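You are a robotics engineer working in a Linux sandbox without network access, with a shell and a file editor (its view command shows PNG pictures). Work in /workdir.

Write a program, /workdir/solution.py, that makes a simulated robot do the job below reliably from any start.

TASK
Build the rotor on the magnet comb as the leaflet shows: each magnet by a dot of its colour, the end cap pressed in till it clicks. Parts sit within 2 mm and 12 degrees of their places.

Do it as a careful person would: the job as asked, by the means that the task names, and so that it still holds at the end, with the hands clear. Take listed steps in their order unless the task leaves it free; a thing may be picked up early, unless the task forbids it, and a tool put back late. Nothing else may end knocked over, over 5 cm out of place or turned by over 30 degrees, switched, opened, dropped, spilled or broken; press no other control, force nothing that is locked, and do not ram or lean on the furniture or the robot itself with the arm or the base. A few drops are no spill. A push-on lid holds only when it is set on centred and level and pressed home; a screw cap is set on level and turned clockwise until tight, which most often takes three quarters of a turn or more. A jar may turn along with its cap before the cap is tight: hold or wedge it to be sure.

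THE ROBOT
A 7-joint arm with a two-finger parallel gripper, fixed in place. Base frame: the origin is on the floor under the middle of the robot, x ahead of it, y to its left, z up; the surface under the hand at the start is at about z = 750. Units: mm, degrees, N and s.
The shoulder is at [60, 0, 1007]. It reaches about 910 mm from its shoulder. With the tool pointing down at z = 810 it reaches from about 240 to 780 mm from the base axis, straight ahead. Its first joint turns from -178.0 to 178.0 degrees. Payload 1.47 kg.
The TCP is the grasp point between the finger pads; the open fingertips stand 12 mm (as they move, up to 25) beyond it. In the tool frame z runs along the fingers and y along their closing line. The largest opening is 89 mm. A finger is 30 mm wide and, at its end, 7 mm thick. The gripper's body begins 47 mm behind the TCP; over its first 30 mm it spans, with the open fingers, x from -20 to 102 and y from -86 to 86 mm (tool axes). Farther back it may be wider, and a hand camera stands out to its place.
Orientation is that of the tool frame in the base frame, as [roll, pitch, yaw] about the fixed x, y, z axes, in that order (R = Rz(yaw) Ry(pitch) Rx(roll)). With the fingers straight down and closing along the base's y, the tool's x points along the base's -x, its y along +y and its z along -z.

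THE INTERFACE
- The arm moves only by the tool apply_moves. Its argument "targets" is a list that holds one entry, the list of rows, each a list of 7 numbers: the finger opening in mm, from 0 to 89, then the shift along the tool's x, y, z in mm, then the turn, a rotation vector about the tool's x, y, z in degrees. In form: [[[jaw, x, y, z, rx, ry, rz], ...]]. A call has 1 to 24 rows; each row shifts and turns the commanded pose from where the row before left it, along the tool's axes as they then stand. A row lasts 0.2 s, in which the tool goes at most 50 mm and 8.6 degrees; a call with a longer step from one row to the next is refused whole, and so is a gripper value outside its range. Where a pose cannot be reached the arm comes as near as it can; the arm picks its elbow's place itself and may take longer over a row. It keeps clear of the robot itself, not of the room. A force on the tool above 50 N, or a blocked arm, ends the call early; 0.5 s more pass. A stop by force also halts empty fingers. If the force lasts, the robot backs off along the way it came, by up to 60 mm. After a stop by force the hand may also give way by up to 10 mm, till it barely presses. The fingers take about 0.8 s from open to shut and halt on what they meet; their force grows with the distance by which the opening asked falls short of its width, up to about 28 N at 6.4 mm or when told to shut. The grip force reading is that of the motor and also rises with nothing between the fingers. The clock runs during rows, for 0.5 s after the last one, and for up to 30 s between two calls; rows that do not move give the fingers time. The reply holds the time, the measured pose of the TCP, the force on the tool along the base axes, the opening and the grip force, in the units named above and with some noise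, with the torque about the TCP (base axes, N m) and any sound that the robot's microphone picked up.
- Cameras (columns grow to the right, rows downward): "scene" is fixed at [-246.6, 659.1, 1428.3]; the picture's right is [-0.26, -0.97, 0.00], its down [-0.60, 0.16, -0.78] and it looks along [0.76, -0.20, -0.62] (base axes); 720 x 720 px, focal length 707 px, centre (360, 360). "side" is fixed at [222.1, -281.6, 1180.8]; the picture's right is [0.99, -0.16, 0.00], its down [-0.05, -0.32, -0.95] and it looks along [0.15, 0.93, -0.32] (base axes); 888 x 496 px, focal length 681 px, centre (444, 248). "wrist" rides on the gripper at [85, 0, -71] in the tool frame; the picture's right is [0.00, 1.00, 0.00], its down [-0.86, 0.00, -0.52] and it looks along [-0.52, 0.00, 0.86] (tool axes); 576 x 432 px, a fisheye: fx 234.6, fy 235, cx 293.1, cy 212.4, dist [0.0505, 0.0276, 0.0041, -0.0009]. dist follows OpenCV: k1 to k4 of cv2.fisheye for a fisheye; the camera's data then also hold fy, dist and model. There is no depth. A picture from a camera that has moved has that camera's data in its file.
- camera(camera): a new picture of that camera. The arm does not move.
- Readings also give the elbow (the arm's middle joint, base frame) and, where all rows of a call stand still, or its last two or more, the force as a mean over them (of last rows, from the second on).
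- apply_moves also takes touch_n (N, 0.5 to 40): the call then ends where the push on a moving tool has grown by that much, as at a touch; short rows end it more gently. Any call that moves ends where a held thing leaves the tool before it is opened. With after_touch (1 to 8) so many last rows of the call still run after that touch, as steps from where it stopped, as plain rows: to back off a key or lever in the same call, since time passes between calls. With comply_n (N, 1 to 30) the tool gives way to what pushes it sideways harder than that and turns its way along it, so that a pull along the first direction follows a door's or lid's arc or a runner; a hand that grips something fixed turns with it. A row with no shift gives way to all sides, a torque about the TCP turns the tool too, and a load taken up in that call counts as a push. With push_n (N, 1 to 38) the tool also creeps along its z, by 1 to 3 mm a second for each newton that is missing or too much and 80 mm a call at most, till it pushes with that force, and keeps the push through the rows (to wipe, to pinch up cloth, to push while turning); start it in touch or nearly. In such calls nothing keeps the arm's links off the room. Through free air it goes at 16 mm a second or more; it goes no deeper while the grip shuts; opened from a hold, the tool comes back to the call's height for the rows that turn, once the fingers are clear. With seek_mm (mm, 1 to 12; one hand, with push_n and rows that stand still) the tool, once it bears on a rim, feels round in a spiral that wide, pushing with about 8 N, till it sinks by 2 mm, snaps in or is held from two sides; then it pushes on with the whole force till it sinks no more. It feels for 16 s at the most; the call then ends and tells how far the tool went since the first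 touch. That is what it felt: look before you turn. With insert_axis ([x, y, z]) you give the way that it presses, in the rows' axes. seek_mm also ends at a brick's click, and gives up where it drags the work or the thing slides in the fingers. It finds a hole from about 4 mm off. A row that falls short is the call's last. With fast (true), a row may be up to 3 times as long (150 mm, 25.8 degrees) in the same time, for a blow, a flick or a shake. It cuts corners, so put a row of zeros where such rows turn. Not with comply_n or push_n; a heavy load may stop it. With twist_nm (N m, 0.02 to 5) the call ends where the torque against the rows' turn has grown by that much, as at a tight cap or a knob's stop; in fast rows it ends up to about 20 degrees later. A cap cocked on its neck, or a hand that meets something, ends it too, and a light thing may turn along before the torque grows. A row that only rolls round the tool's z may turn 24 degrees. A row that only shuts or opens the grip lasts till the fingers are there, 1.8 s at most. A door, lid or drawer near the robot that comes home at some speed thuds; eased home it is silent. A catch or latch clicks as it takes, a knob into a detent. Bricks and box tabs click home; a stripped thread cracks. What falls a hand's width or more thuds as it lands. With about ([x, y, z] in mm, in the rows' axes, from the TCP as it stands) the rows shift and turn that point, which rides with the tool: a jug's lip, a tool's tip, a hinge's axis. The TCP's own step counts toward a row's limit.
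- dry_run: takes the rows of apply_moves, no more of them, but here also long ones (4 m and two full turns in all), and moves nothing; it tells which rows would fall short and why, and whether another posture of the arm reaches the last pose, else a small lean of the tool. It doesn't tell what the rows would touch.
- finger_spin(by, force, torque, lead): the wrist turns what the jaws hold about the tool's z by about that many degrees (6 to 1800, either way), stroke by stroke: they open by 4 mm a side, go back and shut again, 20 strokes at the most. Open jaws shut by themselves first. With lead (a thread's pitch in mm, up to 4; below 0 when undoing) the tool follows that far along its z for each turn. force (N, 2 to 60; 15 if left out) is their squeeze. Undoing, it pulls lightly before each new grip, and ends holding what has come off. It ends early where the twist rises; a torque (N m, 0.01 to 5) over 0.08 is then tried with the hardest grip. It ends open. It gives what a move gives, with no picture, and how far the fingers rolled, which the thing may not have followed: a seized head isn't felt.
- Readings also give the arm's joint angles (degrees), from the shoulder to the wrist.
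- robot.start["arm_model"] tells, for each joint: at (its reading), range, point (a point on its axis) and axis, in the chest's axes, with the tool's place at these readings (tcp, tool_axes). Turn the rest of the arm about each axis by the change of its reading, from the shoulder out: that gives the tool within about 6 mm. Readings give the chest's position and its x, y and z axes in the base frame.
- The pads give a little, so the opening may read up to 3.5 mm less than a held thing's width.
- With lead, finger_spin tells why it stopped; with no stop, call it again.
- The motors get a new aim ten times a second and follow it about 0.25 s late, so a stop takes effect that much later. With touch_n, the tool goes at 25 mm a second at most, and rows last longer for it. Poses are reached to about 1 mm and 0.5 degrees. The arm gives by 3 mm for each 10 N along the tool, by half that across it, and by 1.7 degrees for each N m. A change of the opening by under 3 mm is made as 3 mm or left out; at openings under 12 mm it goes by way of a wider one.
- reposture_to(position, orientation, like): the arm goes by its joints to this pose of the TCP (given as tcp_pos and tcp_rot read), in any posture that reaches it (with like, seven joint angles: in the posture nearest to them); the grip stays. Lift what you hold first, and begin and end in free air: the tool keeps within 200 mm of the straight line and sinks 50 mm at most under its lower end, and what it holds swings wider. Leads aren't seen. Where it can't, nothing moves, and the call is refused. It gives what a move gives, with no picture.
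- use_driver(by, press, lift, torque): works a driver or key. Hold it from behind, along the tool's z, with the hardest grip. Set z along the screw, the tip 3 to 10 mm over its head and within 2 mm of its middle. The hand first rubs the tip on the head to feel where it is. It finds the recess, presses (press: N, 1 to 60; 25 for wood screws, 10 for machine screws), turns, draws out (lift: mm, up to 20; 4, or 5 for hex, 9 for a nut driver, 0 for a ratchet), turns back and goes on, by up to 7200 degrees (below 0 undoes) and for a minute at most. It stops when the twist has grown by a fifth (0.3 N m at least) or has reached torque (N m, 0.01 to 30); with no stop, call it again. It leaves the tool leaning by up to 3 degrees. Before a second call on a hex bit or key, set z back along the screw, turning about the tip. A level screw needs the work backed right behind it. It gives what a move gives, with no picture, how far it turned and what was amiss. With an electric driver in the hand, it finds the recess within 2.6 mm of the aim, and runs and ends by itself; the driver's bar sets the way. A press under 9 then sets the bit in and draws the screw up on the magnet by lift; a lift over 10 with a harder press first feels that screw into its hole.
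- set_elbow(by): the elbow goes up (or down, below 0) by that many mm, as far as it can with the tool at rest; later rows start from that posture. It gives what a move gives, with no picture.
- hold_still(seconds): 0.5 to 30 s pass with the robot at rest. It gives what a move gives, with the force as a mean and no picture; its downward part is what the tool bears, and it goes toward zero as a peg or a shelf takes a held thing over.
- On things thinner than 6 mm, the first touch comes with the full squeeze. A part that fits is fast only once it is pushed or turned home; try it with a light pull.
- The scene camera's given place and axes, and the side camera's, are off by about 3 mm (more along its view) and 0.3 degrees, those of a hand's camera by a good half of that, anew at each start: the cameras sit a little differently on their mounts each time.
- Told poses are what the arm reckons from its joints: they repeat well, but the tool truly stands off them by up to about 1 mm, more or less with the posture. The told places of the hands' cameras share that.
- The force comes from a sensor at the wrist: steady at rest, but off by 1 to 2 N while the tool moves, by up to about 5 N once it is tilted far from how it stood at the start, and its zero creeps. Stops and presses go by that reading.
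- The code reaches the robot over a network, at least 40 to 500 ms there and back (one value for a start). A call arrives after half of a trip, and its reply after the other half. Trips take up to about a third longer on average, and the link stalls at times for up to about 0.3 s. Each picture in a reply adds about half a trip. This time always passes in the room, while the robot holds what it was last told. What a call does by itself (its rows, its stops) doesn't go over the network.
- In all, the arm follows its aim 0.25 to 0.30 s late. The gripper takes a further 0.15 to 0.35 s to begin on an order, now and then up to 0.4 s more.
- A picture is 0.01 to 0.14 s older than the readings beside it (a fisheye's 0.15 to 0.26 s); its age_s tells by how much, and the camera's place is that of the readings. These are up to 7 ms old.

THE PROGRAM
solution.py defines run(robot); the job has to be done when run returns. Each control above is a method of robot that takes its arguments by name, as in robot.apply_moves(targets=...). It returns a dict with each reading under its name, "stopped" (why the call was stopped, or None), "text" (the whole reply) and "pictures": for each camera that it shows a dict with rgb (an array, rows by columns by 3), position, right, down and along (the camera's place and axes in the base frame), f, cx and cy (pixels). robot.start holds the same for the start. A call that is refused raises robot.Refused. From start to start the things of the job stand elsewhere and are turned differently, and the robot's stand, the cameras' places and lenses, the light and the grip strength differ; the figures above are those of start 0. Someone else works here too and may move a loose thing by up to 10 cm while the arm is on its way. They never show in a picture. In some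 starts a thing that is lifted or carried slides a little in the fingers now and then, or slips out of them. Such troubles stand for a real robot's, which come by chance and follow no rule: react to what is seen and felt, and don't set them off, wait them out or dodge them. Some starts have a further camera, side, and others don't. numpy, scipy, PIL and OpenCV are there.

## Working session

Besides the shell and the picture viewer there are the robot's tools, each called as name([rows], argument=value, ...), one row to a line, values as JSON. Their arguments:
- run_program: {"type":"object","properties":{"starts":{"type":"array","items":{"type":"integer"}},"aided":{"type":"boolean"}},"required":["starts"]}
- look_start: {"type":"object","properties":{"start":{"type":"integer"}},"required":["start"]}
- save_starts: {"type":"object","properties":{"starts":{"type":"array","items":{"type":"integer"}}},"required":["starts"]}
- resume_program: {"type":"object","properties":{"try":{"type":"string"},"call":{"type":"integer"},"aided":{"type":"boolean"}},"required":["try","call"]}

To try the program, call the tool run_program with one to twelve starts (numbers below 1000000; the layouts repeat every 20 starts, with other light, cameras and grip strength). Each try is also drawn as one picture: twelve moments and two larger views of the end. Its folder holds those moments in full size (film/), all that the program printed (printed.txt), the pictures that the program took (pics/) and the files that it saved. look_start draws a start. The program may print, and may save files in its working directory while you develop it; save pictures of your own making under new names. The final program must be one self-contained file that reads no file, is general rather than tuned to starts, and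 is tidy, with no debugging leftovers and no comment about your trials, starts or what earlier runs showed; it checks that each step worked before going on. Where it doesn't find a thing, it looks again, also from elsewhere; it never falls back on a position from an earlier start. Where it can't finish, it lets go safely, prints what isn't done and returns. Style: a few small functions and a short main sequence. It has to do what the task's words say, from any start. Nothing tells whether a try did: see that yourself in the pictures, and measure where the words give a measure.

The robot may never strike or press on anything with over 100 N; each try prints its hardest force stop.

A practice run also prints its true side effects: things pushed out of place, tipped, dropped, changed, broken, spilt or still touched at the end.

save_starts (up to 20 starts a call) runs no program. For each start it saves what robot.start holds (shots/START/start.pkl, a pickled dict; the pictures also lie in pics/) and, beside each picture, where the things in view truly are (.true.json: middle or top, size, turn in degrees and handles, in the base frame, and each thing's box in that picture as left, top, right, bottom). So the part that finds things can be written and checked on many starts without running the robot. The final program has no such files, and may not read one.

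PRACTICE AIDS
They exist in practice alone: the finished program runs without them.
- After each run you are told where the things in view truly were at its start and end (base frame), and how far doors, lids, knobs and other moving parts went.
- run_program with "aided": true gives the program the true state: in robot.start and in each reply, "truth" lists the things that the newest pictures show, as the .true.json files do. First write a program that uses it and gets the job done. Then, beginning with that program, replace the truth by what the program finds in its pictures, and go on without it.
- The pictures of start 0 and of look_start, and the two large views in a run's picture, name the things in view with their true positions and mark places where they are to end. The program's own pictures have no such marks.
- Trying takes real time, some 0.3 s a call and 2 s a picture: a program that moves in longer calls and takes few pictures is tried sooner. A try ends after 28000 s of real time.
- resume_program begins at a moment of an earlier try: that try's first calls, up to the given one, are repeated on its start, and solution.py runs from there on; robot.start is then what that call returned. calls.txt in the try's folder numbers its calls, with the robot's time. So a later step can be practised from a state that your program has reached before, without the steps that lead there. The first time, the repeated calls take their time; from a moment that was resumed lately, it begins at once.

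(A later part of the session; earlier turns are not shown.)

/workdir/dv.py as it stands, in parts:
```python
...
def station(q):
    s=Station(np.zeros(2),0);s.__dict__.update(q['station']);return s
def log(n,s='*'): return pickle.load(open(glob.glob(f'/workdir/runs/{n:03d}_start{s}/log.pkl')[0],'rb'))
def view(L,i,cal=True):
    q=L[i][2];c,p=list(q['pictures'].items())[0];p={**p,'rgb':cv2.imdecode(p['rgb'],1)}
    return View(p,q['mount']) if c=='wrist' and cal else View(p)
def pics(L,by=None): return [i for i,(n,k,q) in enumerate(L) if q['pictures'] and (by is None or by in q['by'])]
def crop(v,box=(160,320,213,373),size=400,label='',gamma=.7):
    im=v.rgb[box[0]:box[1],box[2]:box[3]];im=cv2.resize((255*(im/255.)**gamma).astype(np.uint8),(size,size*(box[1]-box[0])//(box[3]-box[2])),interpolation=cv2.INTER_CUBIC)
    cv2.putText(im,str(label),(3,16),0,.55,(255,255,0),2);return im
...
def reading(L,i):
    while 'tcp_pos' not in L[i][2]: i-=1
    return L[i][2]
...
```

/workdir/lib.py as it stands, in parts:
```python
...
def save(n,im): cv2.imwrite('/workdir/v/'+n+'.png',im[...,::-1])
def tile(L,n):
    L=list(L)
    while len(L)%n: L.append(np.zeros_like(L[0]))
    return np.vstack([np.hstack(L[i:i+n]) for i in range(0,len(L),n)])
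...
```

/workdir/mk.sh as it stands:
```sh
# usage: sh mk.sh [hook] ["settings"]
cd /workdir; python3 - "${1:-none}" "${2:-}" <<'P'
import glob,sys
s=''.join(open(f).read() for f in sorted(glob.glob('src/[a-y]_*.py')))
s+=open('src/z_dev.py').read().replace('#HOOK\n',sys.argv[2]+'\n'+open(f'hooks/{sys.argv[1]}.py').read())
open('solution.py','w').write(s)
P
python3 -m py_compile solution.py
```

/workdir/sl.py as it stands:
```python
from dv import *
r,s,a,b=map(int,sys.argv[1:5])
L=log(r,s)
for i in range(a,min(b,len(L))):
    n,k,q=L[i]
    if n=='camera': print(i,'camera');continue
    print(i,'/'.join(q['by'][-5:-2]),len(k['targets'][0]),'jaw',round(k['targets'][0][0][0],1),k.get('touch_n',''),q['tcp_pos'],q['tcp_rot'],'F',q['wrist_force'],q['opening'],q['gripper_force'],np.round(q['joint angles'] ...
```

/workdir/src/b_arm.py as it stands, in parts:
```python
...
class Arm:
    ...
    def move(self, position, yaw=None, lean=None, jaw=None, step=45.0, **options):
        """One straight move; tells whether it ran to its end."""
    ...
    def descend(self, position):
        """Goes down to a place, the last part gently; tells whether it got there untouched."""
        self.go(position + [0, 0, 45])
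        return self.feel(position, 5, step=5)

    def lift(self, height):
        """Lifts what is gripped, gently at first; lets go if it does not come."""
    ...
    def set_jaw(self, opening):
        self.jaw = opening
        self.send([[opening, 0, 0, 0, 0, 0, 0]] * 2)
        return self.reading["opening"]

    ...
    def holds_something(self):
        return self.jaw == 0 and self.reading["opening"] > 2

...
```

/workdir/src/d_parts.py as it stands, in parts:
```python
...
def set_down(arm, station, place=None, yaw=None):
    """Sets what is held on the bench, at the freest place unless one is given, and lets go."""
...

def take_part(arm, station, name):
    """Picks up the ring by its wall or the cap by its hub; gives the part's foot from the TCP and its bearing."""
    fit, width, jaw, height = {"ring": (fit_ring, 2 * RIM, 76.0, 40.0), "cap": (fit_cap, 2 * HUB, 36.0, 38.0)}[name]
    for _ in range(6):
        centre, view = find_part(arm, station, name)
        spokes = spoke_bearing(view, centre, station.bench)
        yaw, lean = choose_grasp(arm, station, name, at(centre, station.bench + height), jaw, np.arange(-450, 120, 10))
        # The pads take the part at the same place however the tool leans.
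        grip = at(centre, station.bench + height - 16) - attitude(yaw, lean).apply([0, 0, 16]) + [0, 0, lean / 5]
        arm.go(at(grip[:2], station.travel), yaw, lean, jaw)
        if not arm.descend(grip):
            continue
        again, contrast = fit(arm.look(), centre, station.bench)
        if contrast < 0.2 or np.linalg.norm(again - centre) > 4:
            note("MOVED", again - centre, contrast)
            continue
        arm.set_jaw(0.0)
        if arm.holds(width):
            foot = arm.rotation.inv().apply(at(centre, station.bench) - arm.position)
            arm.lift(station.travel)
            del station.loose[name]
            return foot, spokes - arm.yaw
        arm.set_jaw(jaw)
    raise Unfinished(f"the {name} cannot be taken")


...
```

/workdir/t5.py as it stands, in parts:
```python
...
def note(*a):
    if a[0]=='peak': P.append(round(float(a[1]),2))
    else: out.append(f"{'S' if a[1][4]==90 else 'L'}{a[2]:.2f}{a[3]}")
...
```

run_program(starts=[0,1,2,3,4,5], aided=true)

```text
start 0: the program ran to its end; ended at 218 s after 111 calls; force stops 0; side effects: none; picture: runs/011_start0/film.png
truly, at the start (base frame, mm): steel rotor ring middle [318.0, 694.0, 769.0], turned -74.0 degrees; red magnet blank middle [230.0, 587.0, 772.0], turned -45.0 degrees; red magnet blank middle [250.0, 567.0, 772.0], turned -45.0 degrees; red magnet blank middle [270.0, 547.0, 772.0], turned -45.0 degrees; red magnet blank middle [290.0, 528.0, 772.0], turned -45.0 degrees; red magnet blank middle [271.0, 608.0, 772.0], turned -45.0 degrees; red magnet blank middle [291.0, 588.0, 772.0], turned -45.0 degrees; red magnet blank middle [311.0, 569.0, 772.0], turned -45.0 degrees; blue magnet blank middle [471.0, 347.0, 772.0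], turned -45.0 degrees; blue magnet blank middle [491.0, 327.0, 772.0], turned -45.0 degrees; blue magnet blank middle [510.0, 307.0, 772.0], turned -45.0 degrees; blue magnet blank middle [530.0, 287.0, 772.0], turned -45.0 degrees; blue magnet blank middle [512.0, 368.0, 772.0], turned -45.0 degrees; blue magnet blank middle [532.0, 348.0, 772.0], turned -45.0 degrees; blue magnet blank middle [551.0, 328.0, 772.0], turned -45.0 degrees; spoked end cap middle [628.0, 401.0, 761.0], turned 132.0 degrees
truly, at the end (base frame, mm): steel rotor ring middle [459.0, 516.0, 793.0], turned -105.0 degrees; red magnet blank middle [230.0, 587.0, 772.0], turned -45.0 degrees; red magnet blank middle [250.0, 567.0, 772.0], turned -45.0 degrees; red magnet blank middle [270.0, 547.0, 772.0], turned -45.0 degrees; red magnet blank middle [290.0, 528.0, 772.0], turned -45.0 degrees; red magnet blank middle [271.0, 608.0, 772.0], turned -45.0 degrees; red magnet blank middle [291.0, 588.0, 772.0], turned -45.0 degrees; red magnet blank middle [311.0, 569.0, 772.0], turned -45.0 degrees; blue magnet blank middle [471.0, 347.0, 772.0], turned -45.0 degrees; blue magnet blank middle [491.0, 327.0, 772.0], turned -45.0 degrees; blue magnet blank middle [510.0, 307.0, 772.0], turned -45.0 degrees; blue magnet blank middle [530.0, 287.0, 772.0], turned -45.0 degrees; blue magnet blank middle [512.0, 368.0, 772.0], turned -45.0 degrees; blue magnet blank middle [532.0, 348.0, 772.0], turned -45.0 degrees; blue magnet blank middle [551.0, 328.0, 772.0], turned -45.0 degrees; spoked end cap middle [459.0, 516.0, 818.0], turned -164.0 degrees
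[45] DROPPED ring 35.92 [([-200.0, 23.0], 769.0, 0)]
[79] HEARD thud
[81] DROPPED cap 48.46 [([166.0, 32.0], 761.0, 0)]
[101] HEARD snap
The rotor is built.
real 149

start 1: the program ran to its end; ended at 187 s after 116 calls; force stops 0; side effects: none; picture: runs/011_start1/film.png
truly, at the start (base frame, mm): steel rotor ring middle [385.0, 539.0, 769.0], turned -108.0 degrees; red magnet blank middle [266.0, 481.0, 772.0], turned -45.0 degrees; red magnet blank middle [285.0, 461.0, 772.0], turned -45.0 degrees; red magnet blank middle [305.0, 441.0, 772.0], turned -45.0 degrees; red magnet blank middle [325.0, 422.0, 772.0], turned -45.0 degrees; red magnet blank middle [307.0, 502.0, 772.0], turned -45.0 degrees; red magnet blank middle [326.0, 482.0, 772.0], turned -45.0 degrees; red magnet blank middle [346.0, 463.0, 772.0], turned -45.0 degrees; blue magnet blank middle [506.0, 241.0, 772.0], turned -45.0 degrees; blue magnet blank middle [526.0, 221.0, 772.0], turned -45.0 degrees; blue magnet blank middle [546.0, 201.0, 772.0], turned -45.0 degrees; blue magnet blank middle [566.0, 181.0, 772.0], turned -45.0 degrees; blue magnet blank middle [547.0, 262.0, 772.0], turned -45.0 degrees; blue magnet blank middle [567.0, 242.0, 772.0], turned -45.0 degrees; blue magnet blank middle [587.0, 222.0, 772.0], turned -45.0 degrees; spoked end cap middle [712.0, 274.0, 761.0], turned 65.0 degrees
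truly, at the end (base frame, mm): steel rotor ring middle [495.0, 410.0, 793.0], turned -122.0 degrees; red magnet blank middle [266.0, 481.0, 772.0], turned -45.0 degrees; red magnet blank middle [285.0, 461.0, 772.0], turned -45.0 degrees; red magnet blank middle [305.0, 441.0, 772.0], turned -45.0 degrees; red magnet blank middle [325.0, 422.0, 772.0], turned -45.0 degrees; red magnet blank middle [307.0, 502.0, 772.0], turned -45.0 degrees; red magnet blank middle [326.0, 482.0, 772.0], turned -45.0 degrees; red magnet blank middle [346.0, 463.0, 772.0], turned -45.0 degrees; blue magnet blank middle [506.0, 241.0, 772.0], turned -45.0 degrees; blue magnet blank middle [526.0, 221.0, 772.0], turned -45.0 degrees; blue magnet blank middle [546.0, 201.0, 772.0], turned -45.0 degrees; blue magnet blank middle [566.0, 181.0, 772.0], turned -45.0 degrees; blue magnet blank middle [547.0, 262.0, 772.0], turned -45.0 degrees; blue magnet blank middle [567.0, 242.0, 772.0], turned -45.0 degrees; blue magnet blank middle [587.0, 222.0, 772.0], turned -45.0 degrees; spoked end cap middle [495.0, 410.0, 818.0], turned -104.0 degrees
[45] DROPPED ring 29.94 [([-148.0, 11.0], 769.0, 0)]
[79] HEARD thud
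[81] DROPPED cap 41.98 [([221.0, 49.0], 761.0, 0)]
[106] HEARD snap
The rotor is built.
real 136

start 2: the program ran to its end; ended at 192 s after 113 calls; force stops 0; side effects: none; picture: runs/011_start2/film.png
truly, at the start (base frame, mm): steel rotor ring middle [380.0, 336.0, 769.0], turned -87.0 degrees; red magnet blank middle [230.0, 516.0, 772.0], turned -45.0 degrees; red magnet blank middle [250.0, 496.0, 772.0], turned -45.0 degrees; red magnet blank middle [270.0, 477.0, 772.0], turned -45.0 degrees; red magnet blank middle [290.0, 457.0, 772.0], turned -45.0 degrees; red magnet blank middle [271.0, 538.0, 772.0], turned -45.0 degrees; red magnet blank middle [291.0, 518.0, 772.0], turned -45.0 degrees; red magnet blank middle [311.0, 498.0, 772.0], turned -45.0 degrees; blue magnet blank middle [471.0, 276.0, 772.0], turned -45.0 degrees; blue magnet blank middle [491.0, 256.0, 772.0], turned -45.0 degrees; blue magnet blank middle [510.0, 236.0, 772.0], turned -45.0 degrees; blue magnet blank middle [530.0, 217.0, 772.0], turned -45.0 degrees; blue magnet blank middle [512.0, 297.0, 772.0], turned -45.0 degrees; blue magnet blank middle [532.0, 277.0, 772.0], turned -45.0 degrees; blue magnet blank middle [551.0, 258.0, 772.0], turned -45.0 degrees; spoked end cap middle [591.0, 310.0, 761.0], turned -70.0 degrees
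truly, at the end (base frame, mm): steel rotor ring middle [459.0, 445.0, 793.0], turned -96.0 degrees; red magnet blank middle [230.0, 516.0, 772.0], turned -45.0 degrees; red magnet blank middle [250.0, 496.0, 772.0], turned -45.0 degrees; red magnet blank middle [270.0, 477.0, 772.0], turned -45.0 degrees; red magnet blank middle [290.0, 457.0, 772.0], turned -45.0 degrees; red magnet blank middle [271.0, 538.0, 772.0], turned -45.0 degrees; red magnet blank middle [291.0, 518.0, 772.0], turned -45.0 degrees; red magnet blank middle [311.0, 498.0, 772.0], turned -45.0 degrees; blue magnet blank middle [471.0, 276.0, 772.0], turned -45.0 degrees; blue magnet blank middle [491.0, 256.0, 772.0], turned -45.0 degrees; blue magnet blank middle [510.0, 236.0, 772.0], turned -45.0 degrees; blue magnet blank middle [530.0, 217.0, 772.0], turned -45.0 degrees; blue magnet blank middle [512.0, 297.0, 772.0], turned -45.0 degrees; blue magnet blank middle [532.0, 277.0, 772.0], turned -45.0 degrees; blue magnet blank middle [551.0, 258.0, 772.0], turned -45.0 degrees; spoked end cap middle [459.0, 445.0, 818.0], turned -45.0 degrees
[45] DROPPED ring 52.13 [([17.0, -94.0], 769.0, 0)]
[81] DROPPED cap 76.18 [([133.0, -0.0], 761.0, 0)]
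[103] HEARD snap
The rotor is built.
real 138

start 3: the program ran to its end; ended at 222 s after 133 calls; force stops 0; side effects: none; picture: runs/011_start3/film.png
truly, at the start (base frame, mm): steel rotor ring middle [493.0, 342.0, 769.0], turned 25.0 degrees; red magnet blank middle [124.0, 481.0, 772.0], turned -45.0 degrees; red magnet blank middle [144.0, 461.0, 772.0], turned -45.0 degrees; red magnet blank middle [164.0, 441.0, 772.0], turned -45.0 degrees; red magnet blank middle [184.0, 422.0, 772.0], turned -45.0 degrees; red magnet blank middle [165.0, 502.0, 772.0], turned -45.0 degrees; red magnet blank middle [185.0, 482.0, 772.0], turned -45.0 degrees; red magnet blank middle [205.0, 463.0, 772.0], turned -45.0 degrees; blue magnet blank middle [365.0, 241.0, 772.0], turned -45.0 degrees; blue magnet blank middle [385.0, 221.0, 772.0], turned -45.0 degrees; blue magnet blank middle [404.0, 201.0, 772.0], turned -45.0 degrees; blue magnet blank middle [424.0, 181.0, 772.0], turned -45.0 degrees; blue magnet blank middle [406.0, 262.0, 772.0], turned -45.0 degrees; blue magnet blank middle [426.0, 242.0, 772.0], turned -45.0 degrees; blue magnet blank middle [445.0, 222.0, 772.0], turned -45.0 degrees; spoked end cap middle [280.0, 305.0, 761.0], turned -162.0 degrees
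truly, at the end (base frame, mm): steel rotor ring middle [353.0, 411.0, 793.0], turned 97.0 degrees; red magnet blank middle [124.0, 481.0, 772.0], turned -45.0 degrees; red magnet blank middle [144.0, 461.0, 772.0], turned -45.0 degrees; red magnet blank middle [164.0, 441.0, 772.0], turned -45.0 degrees; red magnet blank middle [184.0, 422.0, 772.0], turned -45.0 degrees; red magnet blank middle [165.0, 502.0, 772.0], turned -45.0 degrees; red magnet blank middle [185.0, 482.0, 772.0], turned -45.0 degrees; red magnet blank middle [205.0, 463.0, 772.0], turned -45.0 degrees; blue magnet blank middle [365.0, 241.0, 772.0], turned -45.0 degrees; blue magnet blank middle [385.0, 221.0, 772.0], turned -45.0 degrees; blue magnet blank middle [404.0, 201.0, 772.0], turned -45.0 degrees; blue magnet blank middle [424.0, 181.0, 772.0], turned -45.0 degrees; blue magnet blank middle [406.0, 262.0, 772.0], turned -45.0 degrees; blue magnet blank middle [426.0, 242.0, 772.0], turned -45.0 degrees; blue magnet blank middle [445.0, 222.0, 772.0], turned -45.0 degrees; spoked end cap middle [312.0, 348.0, 768.0], turned -136.0 degrees
[43] HEARD thud
[45] DROPPED ring 38.74 [([119.0, 40.0], 769.0, 0)]
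[81] DROPPED cap 70.04 [([15.0, -66.0], 770.0, 21)]
Stopped, as the cap cannot be taken. Not done: the end cap.
real 140

start 4: the program ran to its end; ended at 208 s after 113 calls; force stops 0; side effects: none; picture: runs/011_start4/film.png
truly, at the start (base frame, mm): steel rotor ring middle [479.0, 353.0, 769.0], turned -4.0 degrees; red magnet blank middle [124.0, 481.0, 772.0], turned -45.0 degrees; red magnet blank middle [144.0, 461.0, 772.0], turned -45.0 degrees; red magnet blank middle [164.0, 441.0, 772.0], turned -45.0 degrees; red magnet blank middle [184.0, 422.0, 772.0], turned -45.0 degrees; red magnet blank middle [165.0, 502.0, 772.0], turned -45.0 degrees; red magnet blank middle [185.0, 482.0, 772.0], turned -45.0 degrees; red magnet blank middle [205.0, 463.0, 772.0], turned -45.0 degrees; blue magnet blank middle [365.0, 241.0, 772.0], turned -45.0 degrees; blue magnet blank middle [385.0, 221.0, 772.0], turned -45.0 degrees; blue magnet blank middle [404.0, 201.0, 772.0], turned -45.0 degrees; blue magnet blank middle [424.0, 181.0, 772.0], turned -45.0 degrees; blue magnet blank middle [406.0, 262.0, 772.0], turned -45.0 degrees; blue magnet blank middle [426.0, 242.0, 772.0], turned -45.0 degrees; blue magnet blank middle [445.0, 222.0, 772.0], turned -45.0 degrees; spoked end cap middle [266.0, 279.0, 761.0], turned 85.0 degrees
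truly, at the end (base frame, mm): steel rotor ring middle [353.0, 410.0, 793.0], turned 151.0 degrees; red magnet blank middle [124.0, 481.0, 772.0], turned -45.0 degrees; red magnet blank middle [144.0, 461.0, 772.0], turned -45.0 degrees; red magnet blank middle [164.0, 441.0, 772.0], turned -45.0 degrees; red magnet blank middle [184.0, 422.0, 772.0], turned -45.0 degrees; red magnet blank middle [165.0, 502.0, 772.0], turned -45.0 degrees; red magnet blank middle [185.0, 482.0, 772.0], turned -45.0 degrees; red magnet blank middle [205.0, 463.0, 772.0], turned -45.0 degrees; blue magnet blank middle [365.0, 241.0, 772.0], turned -45.0 degrees; blue magnet blank middle [385.0, 221.0, 772.0], turned -45.0 degrees; blue magnet blank middle [404.0, 201.0, 772.0], turned -45.0 degrees; blue magnet blank middle [424.0, 181.0, 772.0], turned -45.0 degrees; blue magnet blank middle [406.0, 262.0, 772.0], turned -45.0 degrees; blue magnet blank middle [426.0, 242.0, 772.0], turned -45.0 degrees; blue magnet blank middle [445.0, 222.0, 772.0], turned -45.0 degrees; spoked end cap middle [353.0, 410.0, 818.0], turned 75.0 degrees
[45] DROPPED ring 19.13 [([127.0, 48.0], 769.0, 0)]
[77] STOP stopped in row 4: the held thing left the tool; the commande ['put_cap_on', 'take_part', 'lift'] 5 [  31. -155.] 866.0
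[82] DROPPED cap 10.8 [([31.0, -154.0], 761.0, 0)]
[104] HEARD snap
The rotor is built.
real 142

start 5: the program ran to its end; ended at 91 s after 66 calls; force stops 0; side effects: none; picture: runs/011_start5/film.png
truly, at the start (base frame, mm): steel rotor ring middle [315.0, 332.0, 769.0], turned -6.0 degrees; red magnet blank middle [195.0, 481.0, 772.0], turned -45.0 degrees; red magnet blank middle [215.0, 461.0, 772.0], turned -45.0 degrees; red magnet blank middle [235.0, 441.0, 772.0], turned -45.0 degrees; red magnet blank middle [254.0, 422.0, 772.0], turned -45.0 degrees; red magnet blank middle [236.0, 502.0, 772.0], turned -45.0 degrees; red magnet blank middle [256.0, 482.0, 772.0], turned -45.0 degrees; red magnet blank middle [276.0, 463.0, 772.0], turned -45.0 degrees; blue magnet blank middle [435.0, 241.0, 772.0], turned -45.0 degrees; blue magnet blank middle [455.0, 221.0, 772.0], turned -45.0 degrees; blue magnet blank middle [475.0, 201.0, 772.0], turned -45.0 degrees; blue magnet blank middle [495.0, 181.0, 772.0], turned -45.0 degrees; blue magnet blank middle [476.0, 262.0, 772.0], turned -45.0 degrees; blue magnet blank middle [496.0, 242.0, 772.0], turned -45.0 degrees; blue magnet blank middle [516.0, 222.0, 772.0], turned -45.0 degrees; spoked end cap middle [550.0, 330.0, 761.0], turned 21.0 degrees
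truly, at the end (base frame, mm): steel rotor ring middle [325.0, 329.0, 779.0], turned -44.0 degrees; red magnet blank middle [195.0, 481.0, 772.0], turned -45.0 degrees; red magnet blank middle [215.0, 461.0, 772.0], turned -45.0 degrees; red magnet blank middle [235.0, 441.0, 772.0], turned -45.0 degrees; red magnet blank middle [254.0, 422.0, 772.0], turned -45.0 degrees; red magnet blank middle [236.0, 502.0, 772.0], turned -45.0 degrees; red magnet blank middle [256.0, 482.0, 772.0], turned -45.0 degrees; red magnet blank middle [276.0, 463.0, 772.0], turned -45.0 degrees; blue magnet blank middle [435.0, 241.0, 772.0], turned -45.0 degrees; blue magnet blank middle [455.0, 221.0, 772.0], turned -45.0 degrees; blue magnet blank middle [475.0, 201.0, 772.0], turned -45.0 degrees; blue magnet blank middle [495.0, 181.0, 772.0], turned -45.0 degrees; blue magnet blank middle [476.0, 262.0, 772.0], turned -45.0 degrees; blue magnet blank middle [496.0, 242.0, 772.0], turned -45.0 degrees; blue magnet blank middle [516.0, 222.0, 772.0], turned -45.0 degrees; spoked end cap middle [550.0, 330.0, 761.0], turned 21.0 degrees
[45] DROPPED ring 59.43 [([-13.0, -128.0], 779.0, 90)]
Stopped, as the ring is not found. Not done: the ring, the red magnets, the blue magnets, the end cap.
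real 71
```

```bash
cd /workdir; cat lib.py | head -40; python3 - <<'P'
from dv import *
ims=[]
for s in (3,5):
    L=log(11,s);K=pics(L);print(s,[(k,L[k][2]['by'][-3:-1]) for k in K if k>(80 if s==3 else 43)][:12])
P
tail -30 runs/011_start3/notes.txt | cut -c1-120
```

```text
import json,pickle,numpy as np,cv2
def load(s):
    return pickle.load(open(f'/workdir/shots/{s}/start.pkl','rb'))
def truth(s):
    th={}
    for c in ['scene','wrist','side']:
        try: t=json.load(open(f'/workdir/shots/{s}/pics/000_{c}.true.json'))
        except: continue
        for x in t['things']: th[(x['name'],tuple(x['centre']))]=x
    return list(th.values())
def proj(p,X):
    X=np.asarray(X,float)
    d=X-np.asarray(p['position'])
    x=d@np.asarray(p['right']);y=d@np.asarray(p['down']);z=d@np.asarray(p['along'])
    if p.get('model')=='fisheye':
        r=np.hypot(x,y)+1e-9;t=np.arctan2(r,z);k=p['dist']
        td=t*(1+k[0]*t**2+k[1]*t**4+k[2]*t**6+k[3]*t**8)
        return np.stack([p['cx']+p['f']*td*x/r,p['cy']+p['fy']*td*y/r],-1)
    return np.stack([p['cx']+p['f']*x/z,p['cy']+p['f']*y/z],-1)
def ortho(p,c,z,half,res):
    g=np.arange(-half,half+1e-6,res)
    X=np.stack(np.broadcast_arrays(c[0]+g[None,:],c[1]-g[:,None],z),-1)
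    uv=proj(p,X).astype(np.float32)
    return cv2.remap(p['rgb'],uv[...,0],uv[...,1],cv2.INTER_CUBIC)
def save(n,im): cv2.imwrite('/workdir/v/'+n+'.png',im[...,::-1])
def tile(L,n):
    L=list(L)
    while len(L)%n: L.append(np.zeros_like(L[0]))
    return np.vstack([np.hstack(L[i:i+n]) for i in range(0,len(L),n)])
from scipy.optimize import least_squares
from scipy.spatial.transform import Rotation as Rot
def corr(p,d):
    A=np.array([p['right'],p['down'],p['along']]).T
    q=dict(p);q['position']=p['position']+A@d[:3]
    A=A@Rot.from_rotvec(d[3:],degrees=True).as_matrix()
    q['right'],q['down'],q['along']=A.T
    return q
def samp(p,X):
    uv=proj(p,X).astype(np.float32);sh=uv.shape[:-1];uv=uv.reshape(-1,sh[-1],2)
    return cv2.remap(p['rgb'].astype(np.float32),uv[...,0],uv[...,1],cv2.INTER_LINEAR).reshape(*sh,3)
3 [(83, ['look_at_comb', 'look_down_on']), (85, ['survey', 'look_down_on']), (87, ['find_part', 'look_down_on']), (93, ['survey', 'look_down_on']), (95, ['find_part', 'look_down_on']), (101, ['survey', 'look_down_on']), (103, ['find_part', 'look_down_on']), (109, ['survey', 'look_down_on']), (111, ['find_part', 'look_down_on']), (117, ['survey', 'look_down_on']), (119, ['find_part', 'look_down_on']), (125, ['survey', 'look_down_on'])]
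5 [(44, ['run', 'mount_ring']), (47, ['look_at_comb', 'look_down_on']), (49, ['survey', 'look_down_on']), (51, ['find_part', 'look_down_on']), (53, ['survey', 'look_down_on']), (55, ['find_part', 'look_down_on']), (57, ['survey', 'look_down_on']), (59, ['find_part', 'look_down_on']), (61, ['survey', 'look_down_on']), (63, ['find_part', 'look_down_on'])]
[24] cal 0.16 8
[28] tray [168.83 466.36] 315.14 [0.32 0.37 0.38 0.37 0.32 0.34 0.33]
[30] tray [409.67 226.56] 315.1 [0.29 0.33 0.34 0.32 0.3  0.32 0.3 ]
[34] ring 0.86 0.73 [147.  50.]
[43] HEARD thud
[45] DROPPED ring 38.74 [([119.0, 40.0], 769.0, 0)]
[52] ring 0.88 0.72 [119.  40.]
[62] lowered [0. 0.] 23.58
[70] cap 1.0 0.96 [  22. -126.]
[81] DROPPED cap 70.04 [([15.0, -66.0], 770.0, 21)]
[84] cap on False False
[88] cap 0.74 0.71 [ 16. -64.]
[96] cap 0.79 0.65 [ 14. -68.]
[104] cap 0.62 0.7 [ 14. -69.]
[112] cap 0.81 0.75 [ 14. -70.]
[120] cap 0.76 0.64 [ 15. -72.]
[128] cap 0.82 0.6 [ 15. -72.]
```

```bash
cd /workdir; python3 sl.py 11 3 88 101 | cut -c1-230; python3 - <<'P'
from dv import *
ims=[]
for s,ks in ((3,(85,87,91)),(5,(49,51,55))):
    L=log(11,s)
    for k in ks:
        while not L[k][2]['pictures']: k+=1
        ims.append(crop(view(L,k),(20,330,138,448),440,f'{s}:{k}'))
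save('a',tile(ims,3))
P
```

```text
88 put_cap_on/take_part/go 4 jaw 36.0  [318.9, 353.7, 867.4] [-179.9, 0.1, 50.2] F [0.5, -0.1, 0.1] 36.0 0.0 [82, 2, -28, 132, 2, 46, 2] 
89 take_part/descend/go 2 jaw 36.0  [318.8, 352.7, 832.6] [179.8, -0.1, 49.7] F [0.4, 0.1, 0.1] 36.0 0.1 [81, 7, -27, 134, 4, 40, 1] 
90 take_part/descend/feel 10 jaw 36.0 5 [319.9, 354.1, 797.8] [179.8, -0.2, 49.7] F [0.2, -0.1, 1.5] 36.0 0.1 [79, 12, -25, 135, 9, 34, -2] row 9: the force on the tool changed by as much as was asked; the commanded pose now lies 
91 survey/rise/go 3 jaw 36.0  [319.5, 353.1, 867.6] [-179.8, 0.2, 50.2] F [0.4, -0.3, -0.1] 36.0 0.0 [79, 2, -26, 132, 2, 46, 2] 
92 survey/look_down_on/go 5 jaw 89.0  [303.3, 360.3, 1010.1] [179.8, 0.1, 45.3] F [0.3, 0.0, -0.3] 88.8 0.0 [79, -8, -21, 118, -4, 70, 14] 
93 camera
94 find_part/look_down_on/go 5 jaw 89.0  [262.6, 281.3, 892.8] [-179.9, 0.1, 54.3] F [0.4, 0.0, 0.2] 88.8 0.1 [79, -20, -24, 148, -10, 50, 8] 
95 camera
96 put_cap_on/take_part/go 4 jaw 36.0  [315.1, 352.7, 867.9] [-179.9, 0.0, 49.9] F [0.3, -0.2, 0.2] 36.0 0.1 [80, 2, -26, 133, 1, 46, 3] 
97 take_part/descend/go 2 jaw 36.0  [315.5, 352.5, 833.5] [-179.9, -0.1, 49.9] F [0.2, 0.1, 0.1] 36.0 0.0 [79, 6, -25, 135, 4, 40, 1] 
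98 take_part/descend/feel 11 jaw 36.0 5 [315.6, 353.4, 797.7] [-179.9, -0.4, 49.9] F [0.5, -0.2, 1.3] 36.0 0.2 [82, 12, -27, 136, 10, 34, -3] row 10: the force on the tool changed by as much as was asked; the commanded pose now li
99 survey/rise/go 3 jaw 36.0  [315.9, 352.7, 867.9] [-180.0, 0.4, 50.3] F [0.3, -0.1, -0.2] 36.0 0.1 [82, 2, -28, 132, 1, 46, 3] 
100 survey/look_down_on/go 5 jaw 89.0  [303.2, 361.0, 1009.4] [179.8, 0.5, 45.3] F [0.4, 0.1, -0.1] 88.8 0.1 [81, -8, -23, 118, -4, 70, 14] 
```

View /workdir/v/a.png

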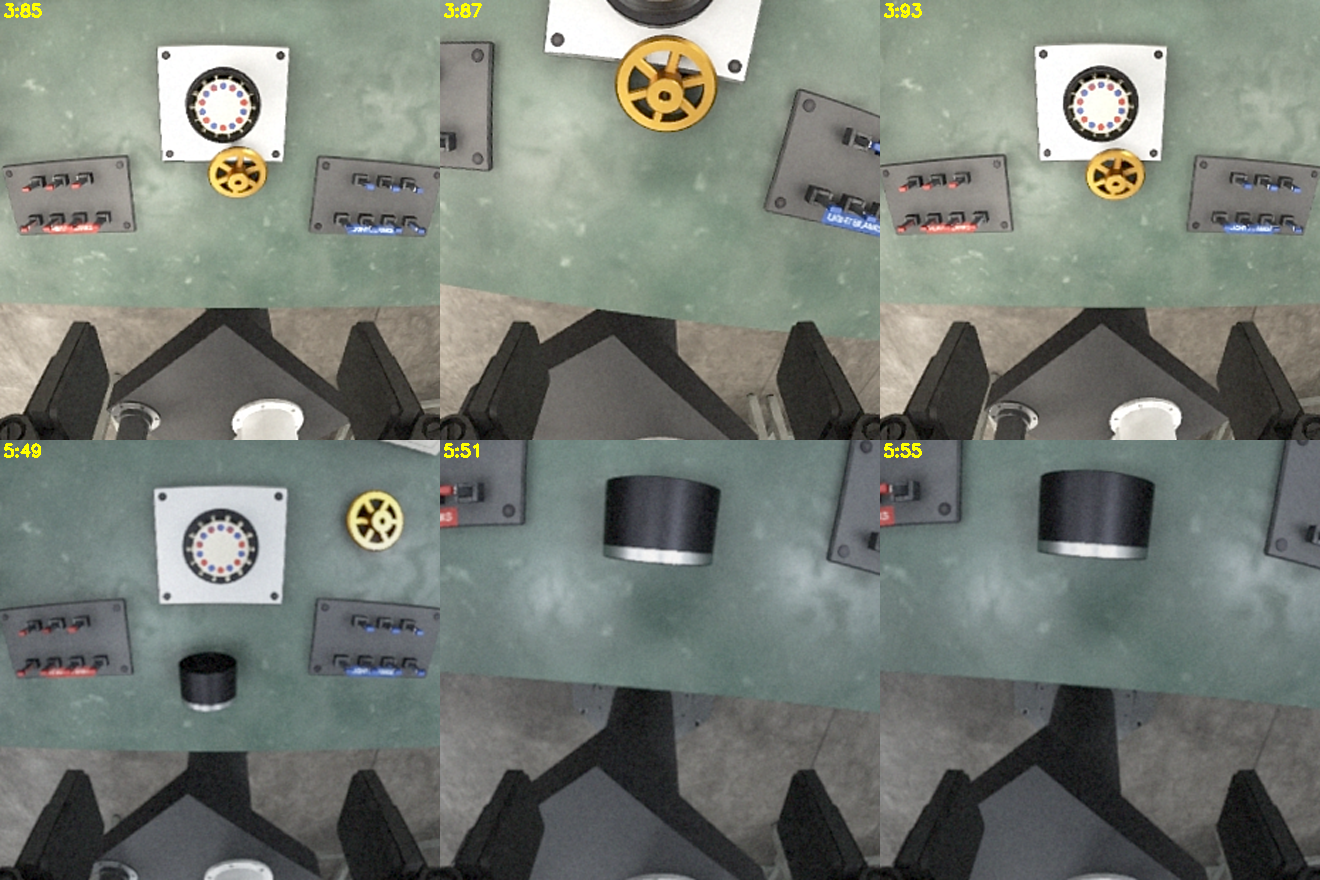

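```bash
cd /workdir; cat > ed.py <<'P'
def sub(f,a,b):
    f='/workdir/src/'+f
    s=open(f).read(); assert s.count(a)==1,(f,a,s.count(a)); open(f,'w').write(s.replace(a,b))
P
python3 - <<'P'
from ed import sub
sub('d_parts.py','''        if not arm.descend(grip):
            continue
        again, contrast''','''        if not arm.descend(grip):
            lay_flat(arm, station, name)
            continue
        again, contrast''')
sub('d_parts.py','''def take_part(arm, station, name):''','''def lay_flat(arm, station, name):
    """Grips a part that the fingers have met too high, and sets it on the free bench."""
    arm.move(arm.position + [0, 0, 1])
    arm.set_jaw(0.0)
    arm.lift(station.travel)
    note("LAY FLAT", name, arm.reading["opening"])
    if arm.holds_something():
        del station.loose[name]
        set_down(arm, station)


def take_part(arm, station, name):''')
P
sh mk.sh drop "SEED=0;PROB=0.55;FAR=100;DROPS={'red':4,'blue':0}"
```

```text
(no output)
```

run_program(starts=[15,16,17,18], aided=true)

```text
start 15: the program ran to its end; ended at 923 s after 525 calls; force stops 0; side effects: none; picture: runs/012_start15/film.png
truly, at the start (base frame, mm): steel rotor ring middle [371.0, 458.0, 769.0], turned 120.0 degrees; red magnet blank middle [195.0, 410.0, 772.0], turned -45.0 degrees; red magnet blank middle [215.0, 390.0, 772.0], turned -45.0 degrees; red magnet blank middle [235.0, 371.0, 772.0], turned -45.0 degrees; red magnet blank middle [254.0, 351.0, 772.0], turned -45.0 degrees; red magnet blank middle [236.0, 431.0, 772.0], turned -45.0 degrees; red magnet blank middle [256.0, 412.0, 772.0], turned -45.0 degrees; red magnet blank middle [276.0, 392.0, 772.0], turned -45.0 degrees; blue magnet blank middle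 [436.0, 170.0, 772.0], turned -45.0 degrees; blue magnet blank middle [455.0, 150.0, 772.0], turned -45.0 degrees; blue magnet blank middle [475.0, 130.0, 772.0], turned -45.0 degrees; blue magnet blank middle [495.0, 111.0, 772.0], turned -45.0 degrees; blue magnet blank middle [477.0, 191.0, 772.0], turned -45.0 degrees; blue magnet blank middle [496.0, 171.0, 772.0], turned -45.0 degrees; blue magnet blank middle [516.0, 152.0, 772.0], turned -45.0 degrees; spoked end cap middle [283.0, 248.0, 761.0], turned -160.0 degrees
truly, at the end (base frame, mm): 
[165] STUCK 15.7 [ 0.3 -0.3  0.2]
Stopped, as stress test done. Not done: the blue magnets, the end cap.
real 601

start 16: the program ran to its end; ended at 354 s after 220 calls; force stops 0; side effects: none; picture: runs/012_start16/film.png
truly, at the start (base frame, mm): steel rotor ring middle [361.0, -51.0, 769.0], turned 122.0 degrees; red magnet blank middle [378.0, 202.0, 772.0], turned -90.0 degrees; red magnet blank middle [378.0, 174.0, 772.0], turned -90.0 degrees; red magnet blank middle [378.0, 146.0, 772.0], turned -90.0 degrees; red magnet blank middle [378.0, 118.0, 772.0], turned -90.0 degrees; red magnet blank middle [422.0, 188.0, 772.0], turned -90.0 degrees; red magnet blank middle [422.0, 160.0, 772.0], turned -90.0 degrees; red magnet blank middle [422.0, 132.0, 772.0], turned -90.0 degrees; blue magnet blank middle [378.0, -138.0, 772.0], turned -90.0 degrees; blue magnet blank middle [378.0, -166.0, 772.0], turned -90.0 degrees; blue magnet blank middle [378.0, -194.0, 772.0], turned -90.0 degrees; blue magnet blank middle [378.0, -222.0, 772.0], turned -90.0 degrees; blue magnet blank middle [422.0, -152.0, 772.0], turned -90.0 degrees; blue magnet blank middle [422.0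, -180.0, 772.0], turned -90.0 degrees; blue magnet blank middle [422.0, -208.0, 772.0], turned -90.0 degrees; spoked end cap middle [514.0, -180.0, 761.0], turned -29.0 degrees
truly, at the end (base frame, mm): steel rotor ring middle [490.0, -10.0, 793.0], turned 171.0 degrees; red magnet blank middle [339.0, 160.0, 752.0], turned 154.0 degrees; red magnet blank middle [512.0, -21.0, 790.0], turned -116.0 degrees; red magnet blank middle [512.0, 0.0, 790.0], turned -65.0 degrees; red magnet blank middle [394.0, 98.0, 772.0], turned -102.0 degrees; red magnet blank middle [432.0, 159.0, 772.0], turned -77.0 degrees; red magnet blank middle [422.0, 160.0, 772.0], turned -90.0 degrees; red magnet blank middle [422.0, 132.0, 772.0], turned -90.0 degrees; blue magnet blank middle [378.0, -138.0, 772.0], turned -90.0 degrees; blue magnet blank middle [378.0, -166.0, 772.0], turned -90.0 degrees; blue magnet blank middle [378.0, -194.0, 772.0], turned -90.0 degrees; blue magnet blank middle [378.0, -222.0, 772.0], turned -90.0 degrees; blue magnet blank middle [422.0, -152.0, 772.0], turned -90.0 degrees; blue magnet blank middle [422.0, -180.0, 772.0], turned -90.0 degrees; blue magnet blank middle [422.0, -208.0, 772.0], turned -90.0 degrees; spoked end cap middle [514.0, -180.0, 761.0], turned -29.0 degrees
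[59] STOP stopped in row 4: the held thing left the tool; the commande ['mount_magnets', 'take_magnet', 'lift'] 4 [-212. -112.] 868.0
Stopped, as not all red magnets are in. Not done: the red magnets, the blue magnets, the end cap.
real 198

start 17: the program ran to its end; ended at 672 s after 377 calls; force stops 0; side effects: none; picture: runs/012_start17/film.png
truly, at the start (base frame, mm): steel rotor ring middle [302.0, 613.0, 769.0], turned -132.0 degrees; red magnet blank middle [195.0, 552.0, 772.0], turned -45.0 degrees; red magnet blank middle [215.0, 532.0, 772.0], turned -45.0 degrees; red magnet blank middle [235.0, 512.0, 772.0], turned -45.0 degrees; red magnet blank middle [254.0, 492.0, 772.0], turned -45.0 degrees; red magnet blank middle [236.0, 573.0, 772.0], turned -45.0 degrees; red magnet blank middle [256.0, 553.0, 772.0], turned -45.0 degrees; red magnet blank middle [276.0, 533.0, 772.0], turned -45.0 degrees; blue magnet blank middle [435.0, 311.0, 772.0], turned -45.0 degrees; blue magnet blank middle [455.0, 292.0, 772.0], turned -45.0 degrees; blue magnet blank middle [475.0, 272.0, 772.0], turned -45.0 degrees; blue magnet blank middle [495.0, 252.0, 772.0], turned -45.0 degrees; blue magnet blank middle [476.0, 333.0, 772.0], turned -45.0 degrees; blue magnet blank middle [496.0, 313.0, 772.0], turned -45.0 degrees; blue magnet blank middle [516.0, 293.0, 772.0], turned -45.0 degrees; spoked end cap middle [345.0, 440.0, 761.0], turned -172.0 degrees
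truly, at the end (base frame, mm): steel rotor ring middle [424.0, 481.0, 793.0], turned -147.0 degrees; red magnet blank middle [446.0, 489.0, 790.0], turned -71.0 degrees; red magnet blank middle [445.0, 468.0, 790.0], turned 59.0 degrees; red magnet blank middle [407.0, 464.0, 790.0], turned -45.0 degrees; red magnet blank middle [427.0, 457.0, 790.0], turned 7.0 degrees; red magnet blank middle [400.0, 483.0, 790.0], turned -96.0 degrees; red magnet blank middle [432.0, 504.0, 790.0], turned -20.0 degrees; red magnet blank middle [411.0, 501.0, 790.0], turned 32.0 degrees; blue magnet blank middle [435.0, 311.0, 772.0], turned -45.0 degrees; blue magnet blank middle [455.0, 292.0, 772.0], turned -45.0 degrees; blue magnet blank middle [475.0, 272.0, 772.0], turned -45.0 degrees; blue magnet blank middle [495.0, 252.0, 772.0], turned -45.0 degrees; blue magnet blank middle [476.0, 333.0, 772.0], turned -45.0 degrees; blue magnet blank middle [496.0, 313.0, 772.0], turned -45.0 degrees; blue magnet blank middle [516.0, 293.0, 772.0], turned -45.0 degrees; spoked end cap middle [345.0, 439.0, 761.0], turned -172.0 degrees
Stopped, as stress test done. Not done: the blue magnets, the end cap.
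real 445

start 18: the program ran to its end; ended at 1142 s after 616 calls; force stops 0; side effects: none; picture: runs/012_start18/film.png
truly, at the start (base frame, mm): steel rotor ring middle [305.0, 278.0, 769.0], turned -21.0 degrees; red magnet blank middle [378.0, 252.0, 772.0], turned -90.0 degrees; red magnet blank middle [378.0, 224.0, 772.0], turned -90.0 degrees; red magnet blank middle [378.0, 196.0, 772.0], turned -90.0 degrees; red magnet blank middle [378.0, 168.0, 772.0], turned -90.0 degrees; red magnet blank middle [422.0, 238.0, 772.0], turned -90.0 degrees; red magnet blank middle [422.0, 210.0, 772.0], turned -90.0 degrees; red magnet blank middle [422.0, 182.0, 772.0], turned -90.0 degrees; blue magnet blank middle [378.0, -88.0, 772.0], turned -90.0 degrees; blue magnet blank middle [378.0, -116.0, 772.0], turned -90.0 degrees; blue magnet blank middle [378.0, -144.0, 772.0], turned -90.0 degrees; blue magnet blank middle [378.0, -172.0, 772.0], turned -90.0 degrees; blue magnet blank middle [422.0, -102.0, 772.0], turned -90.0 degrees; blue magnet blank middle [422.0, -130.0, 772.0], turned -90.0 degrees; blue magnet blank middle [422.0, -158.0, 772.0], turned -90.0 degrees; spoked end cap middle [521.0, -108.0, 761.0], turned -77.0 degrees
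truly, at the end (base frame, mm): steel rotor ring middle [490.0, 40.0, 793.0], turned 19.0 degrees; red magnet blank middle [512.0, 30.0, 790.0], turned -114.0 degrees; red magnet blank middle [511.0, 50.0, 790.0], turned -63.0 degrees; red magnet blank middle [475.0, 21.0, 790.0], turned -39.0 degrees; red magnet blank middle [475.0, 59.0, 790.0], turned 39.0 degrees; red magnet blank middle [495.0, 16.0, 790.0], turned 13.0 degrees; red magnet blank middle [495.0, 64.0, 790.0], turned 167.0 degrees; red magnet blank middle [465.0, 40.0, 790.0], turned -90.0 degrees; blue magnet blank middle [378.0, -88.0, 772.0], turned -90.0 degrees; blue magnet blank middle [378.0, -116.0, 772.0], turned -90.0 degrees; blue magnet blank middle [378.0, -144.0, 772.0], turned -90.0 degrees; blue magnet blank middle [378.0, -172.0, 772.0], turned -90.0 degrees; blue magnet blank middle [422.0, -102.0, 772.0], turned -90.0 degrees; blue magnet blank middle [422.0, -130.0, 772.0], turned -90.0 degrees; blue magnet blank middle [422.0, -158.0, 772.0], turned -90.0 degrees; spoked end cap middle [521.0, -108.0, 761.0], turned -77.0 degrees
[109] STOP stopped in row 4: the held thing left the tool; the commande ['mount_magnets', 'take_magnet', 'lift'] 4 [-197.  -69.] 868.0
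Stopped, as stress test done. Not done: the blue magnets, the end cap.
real 789
```

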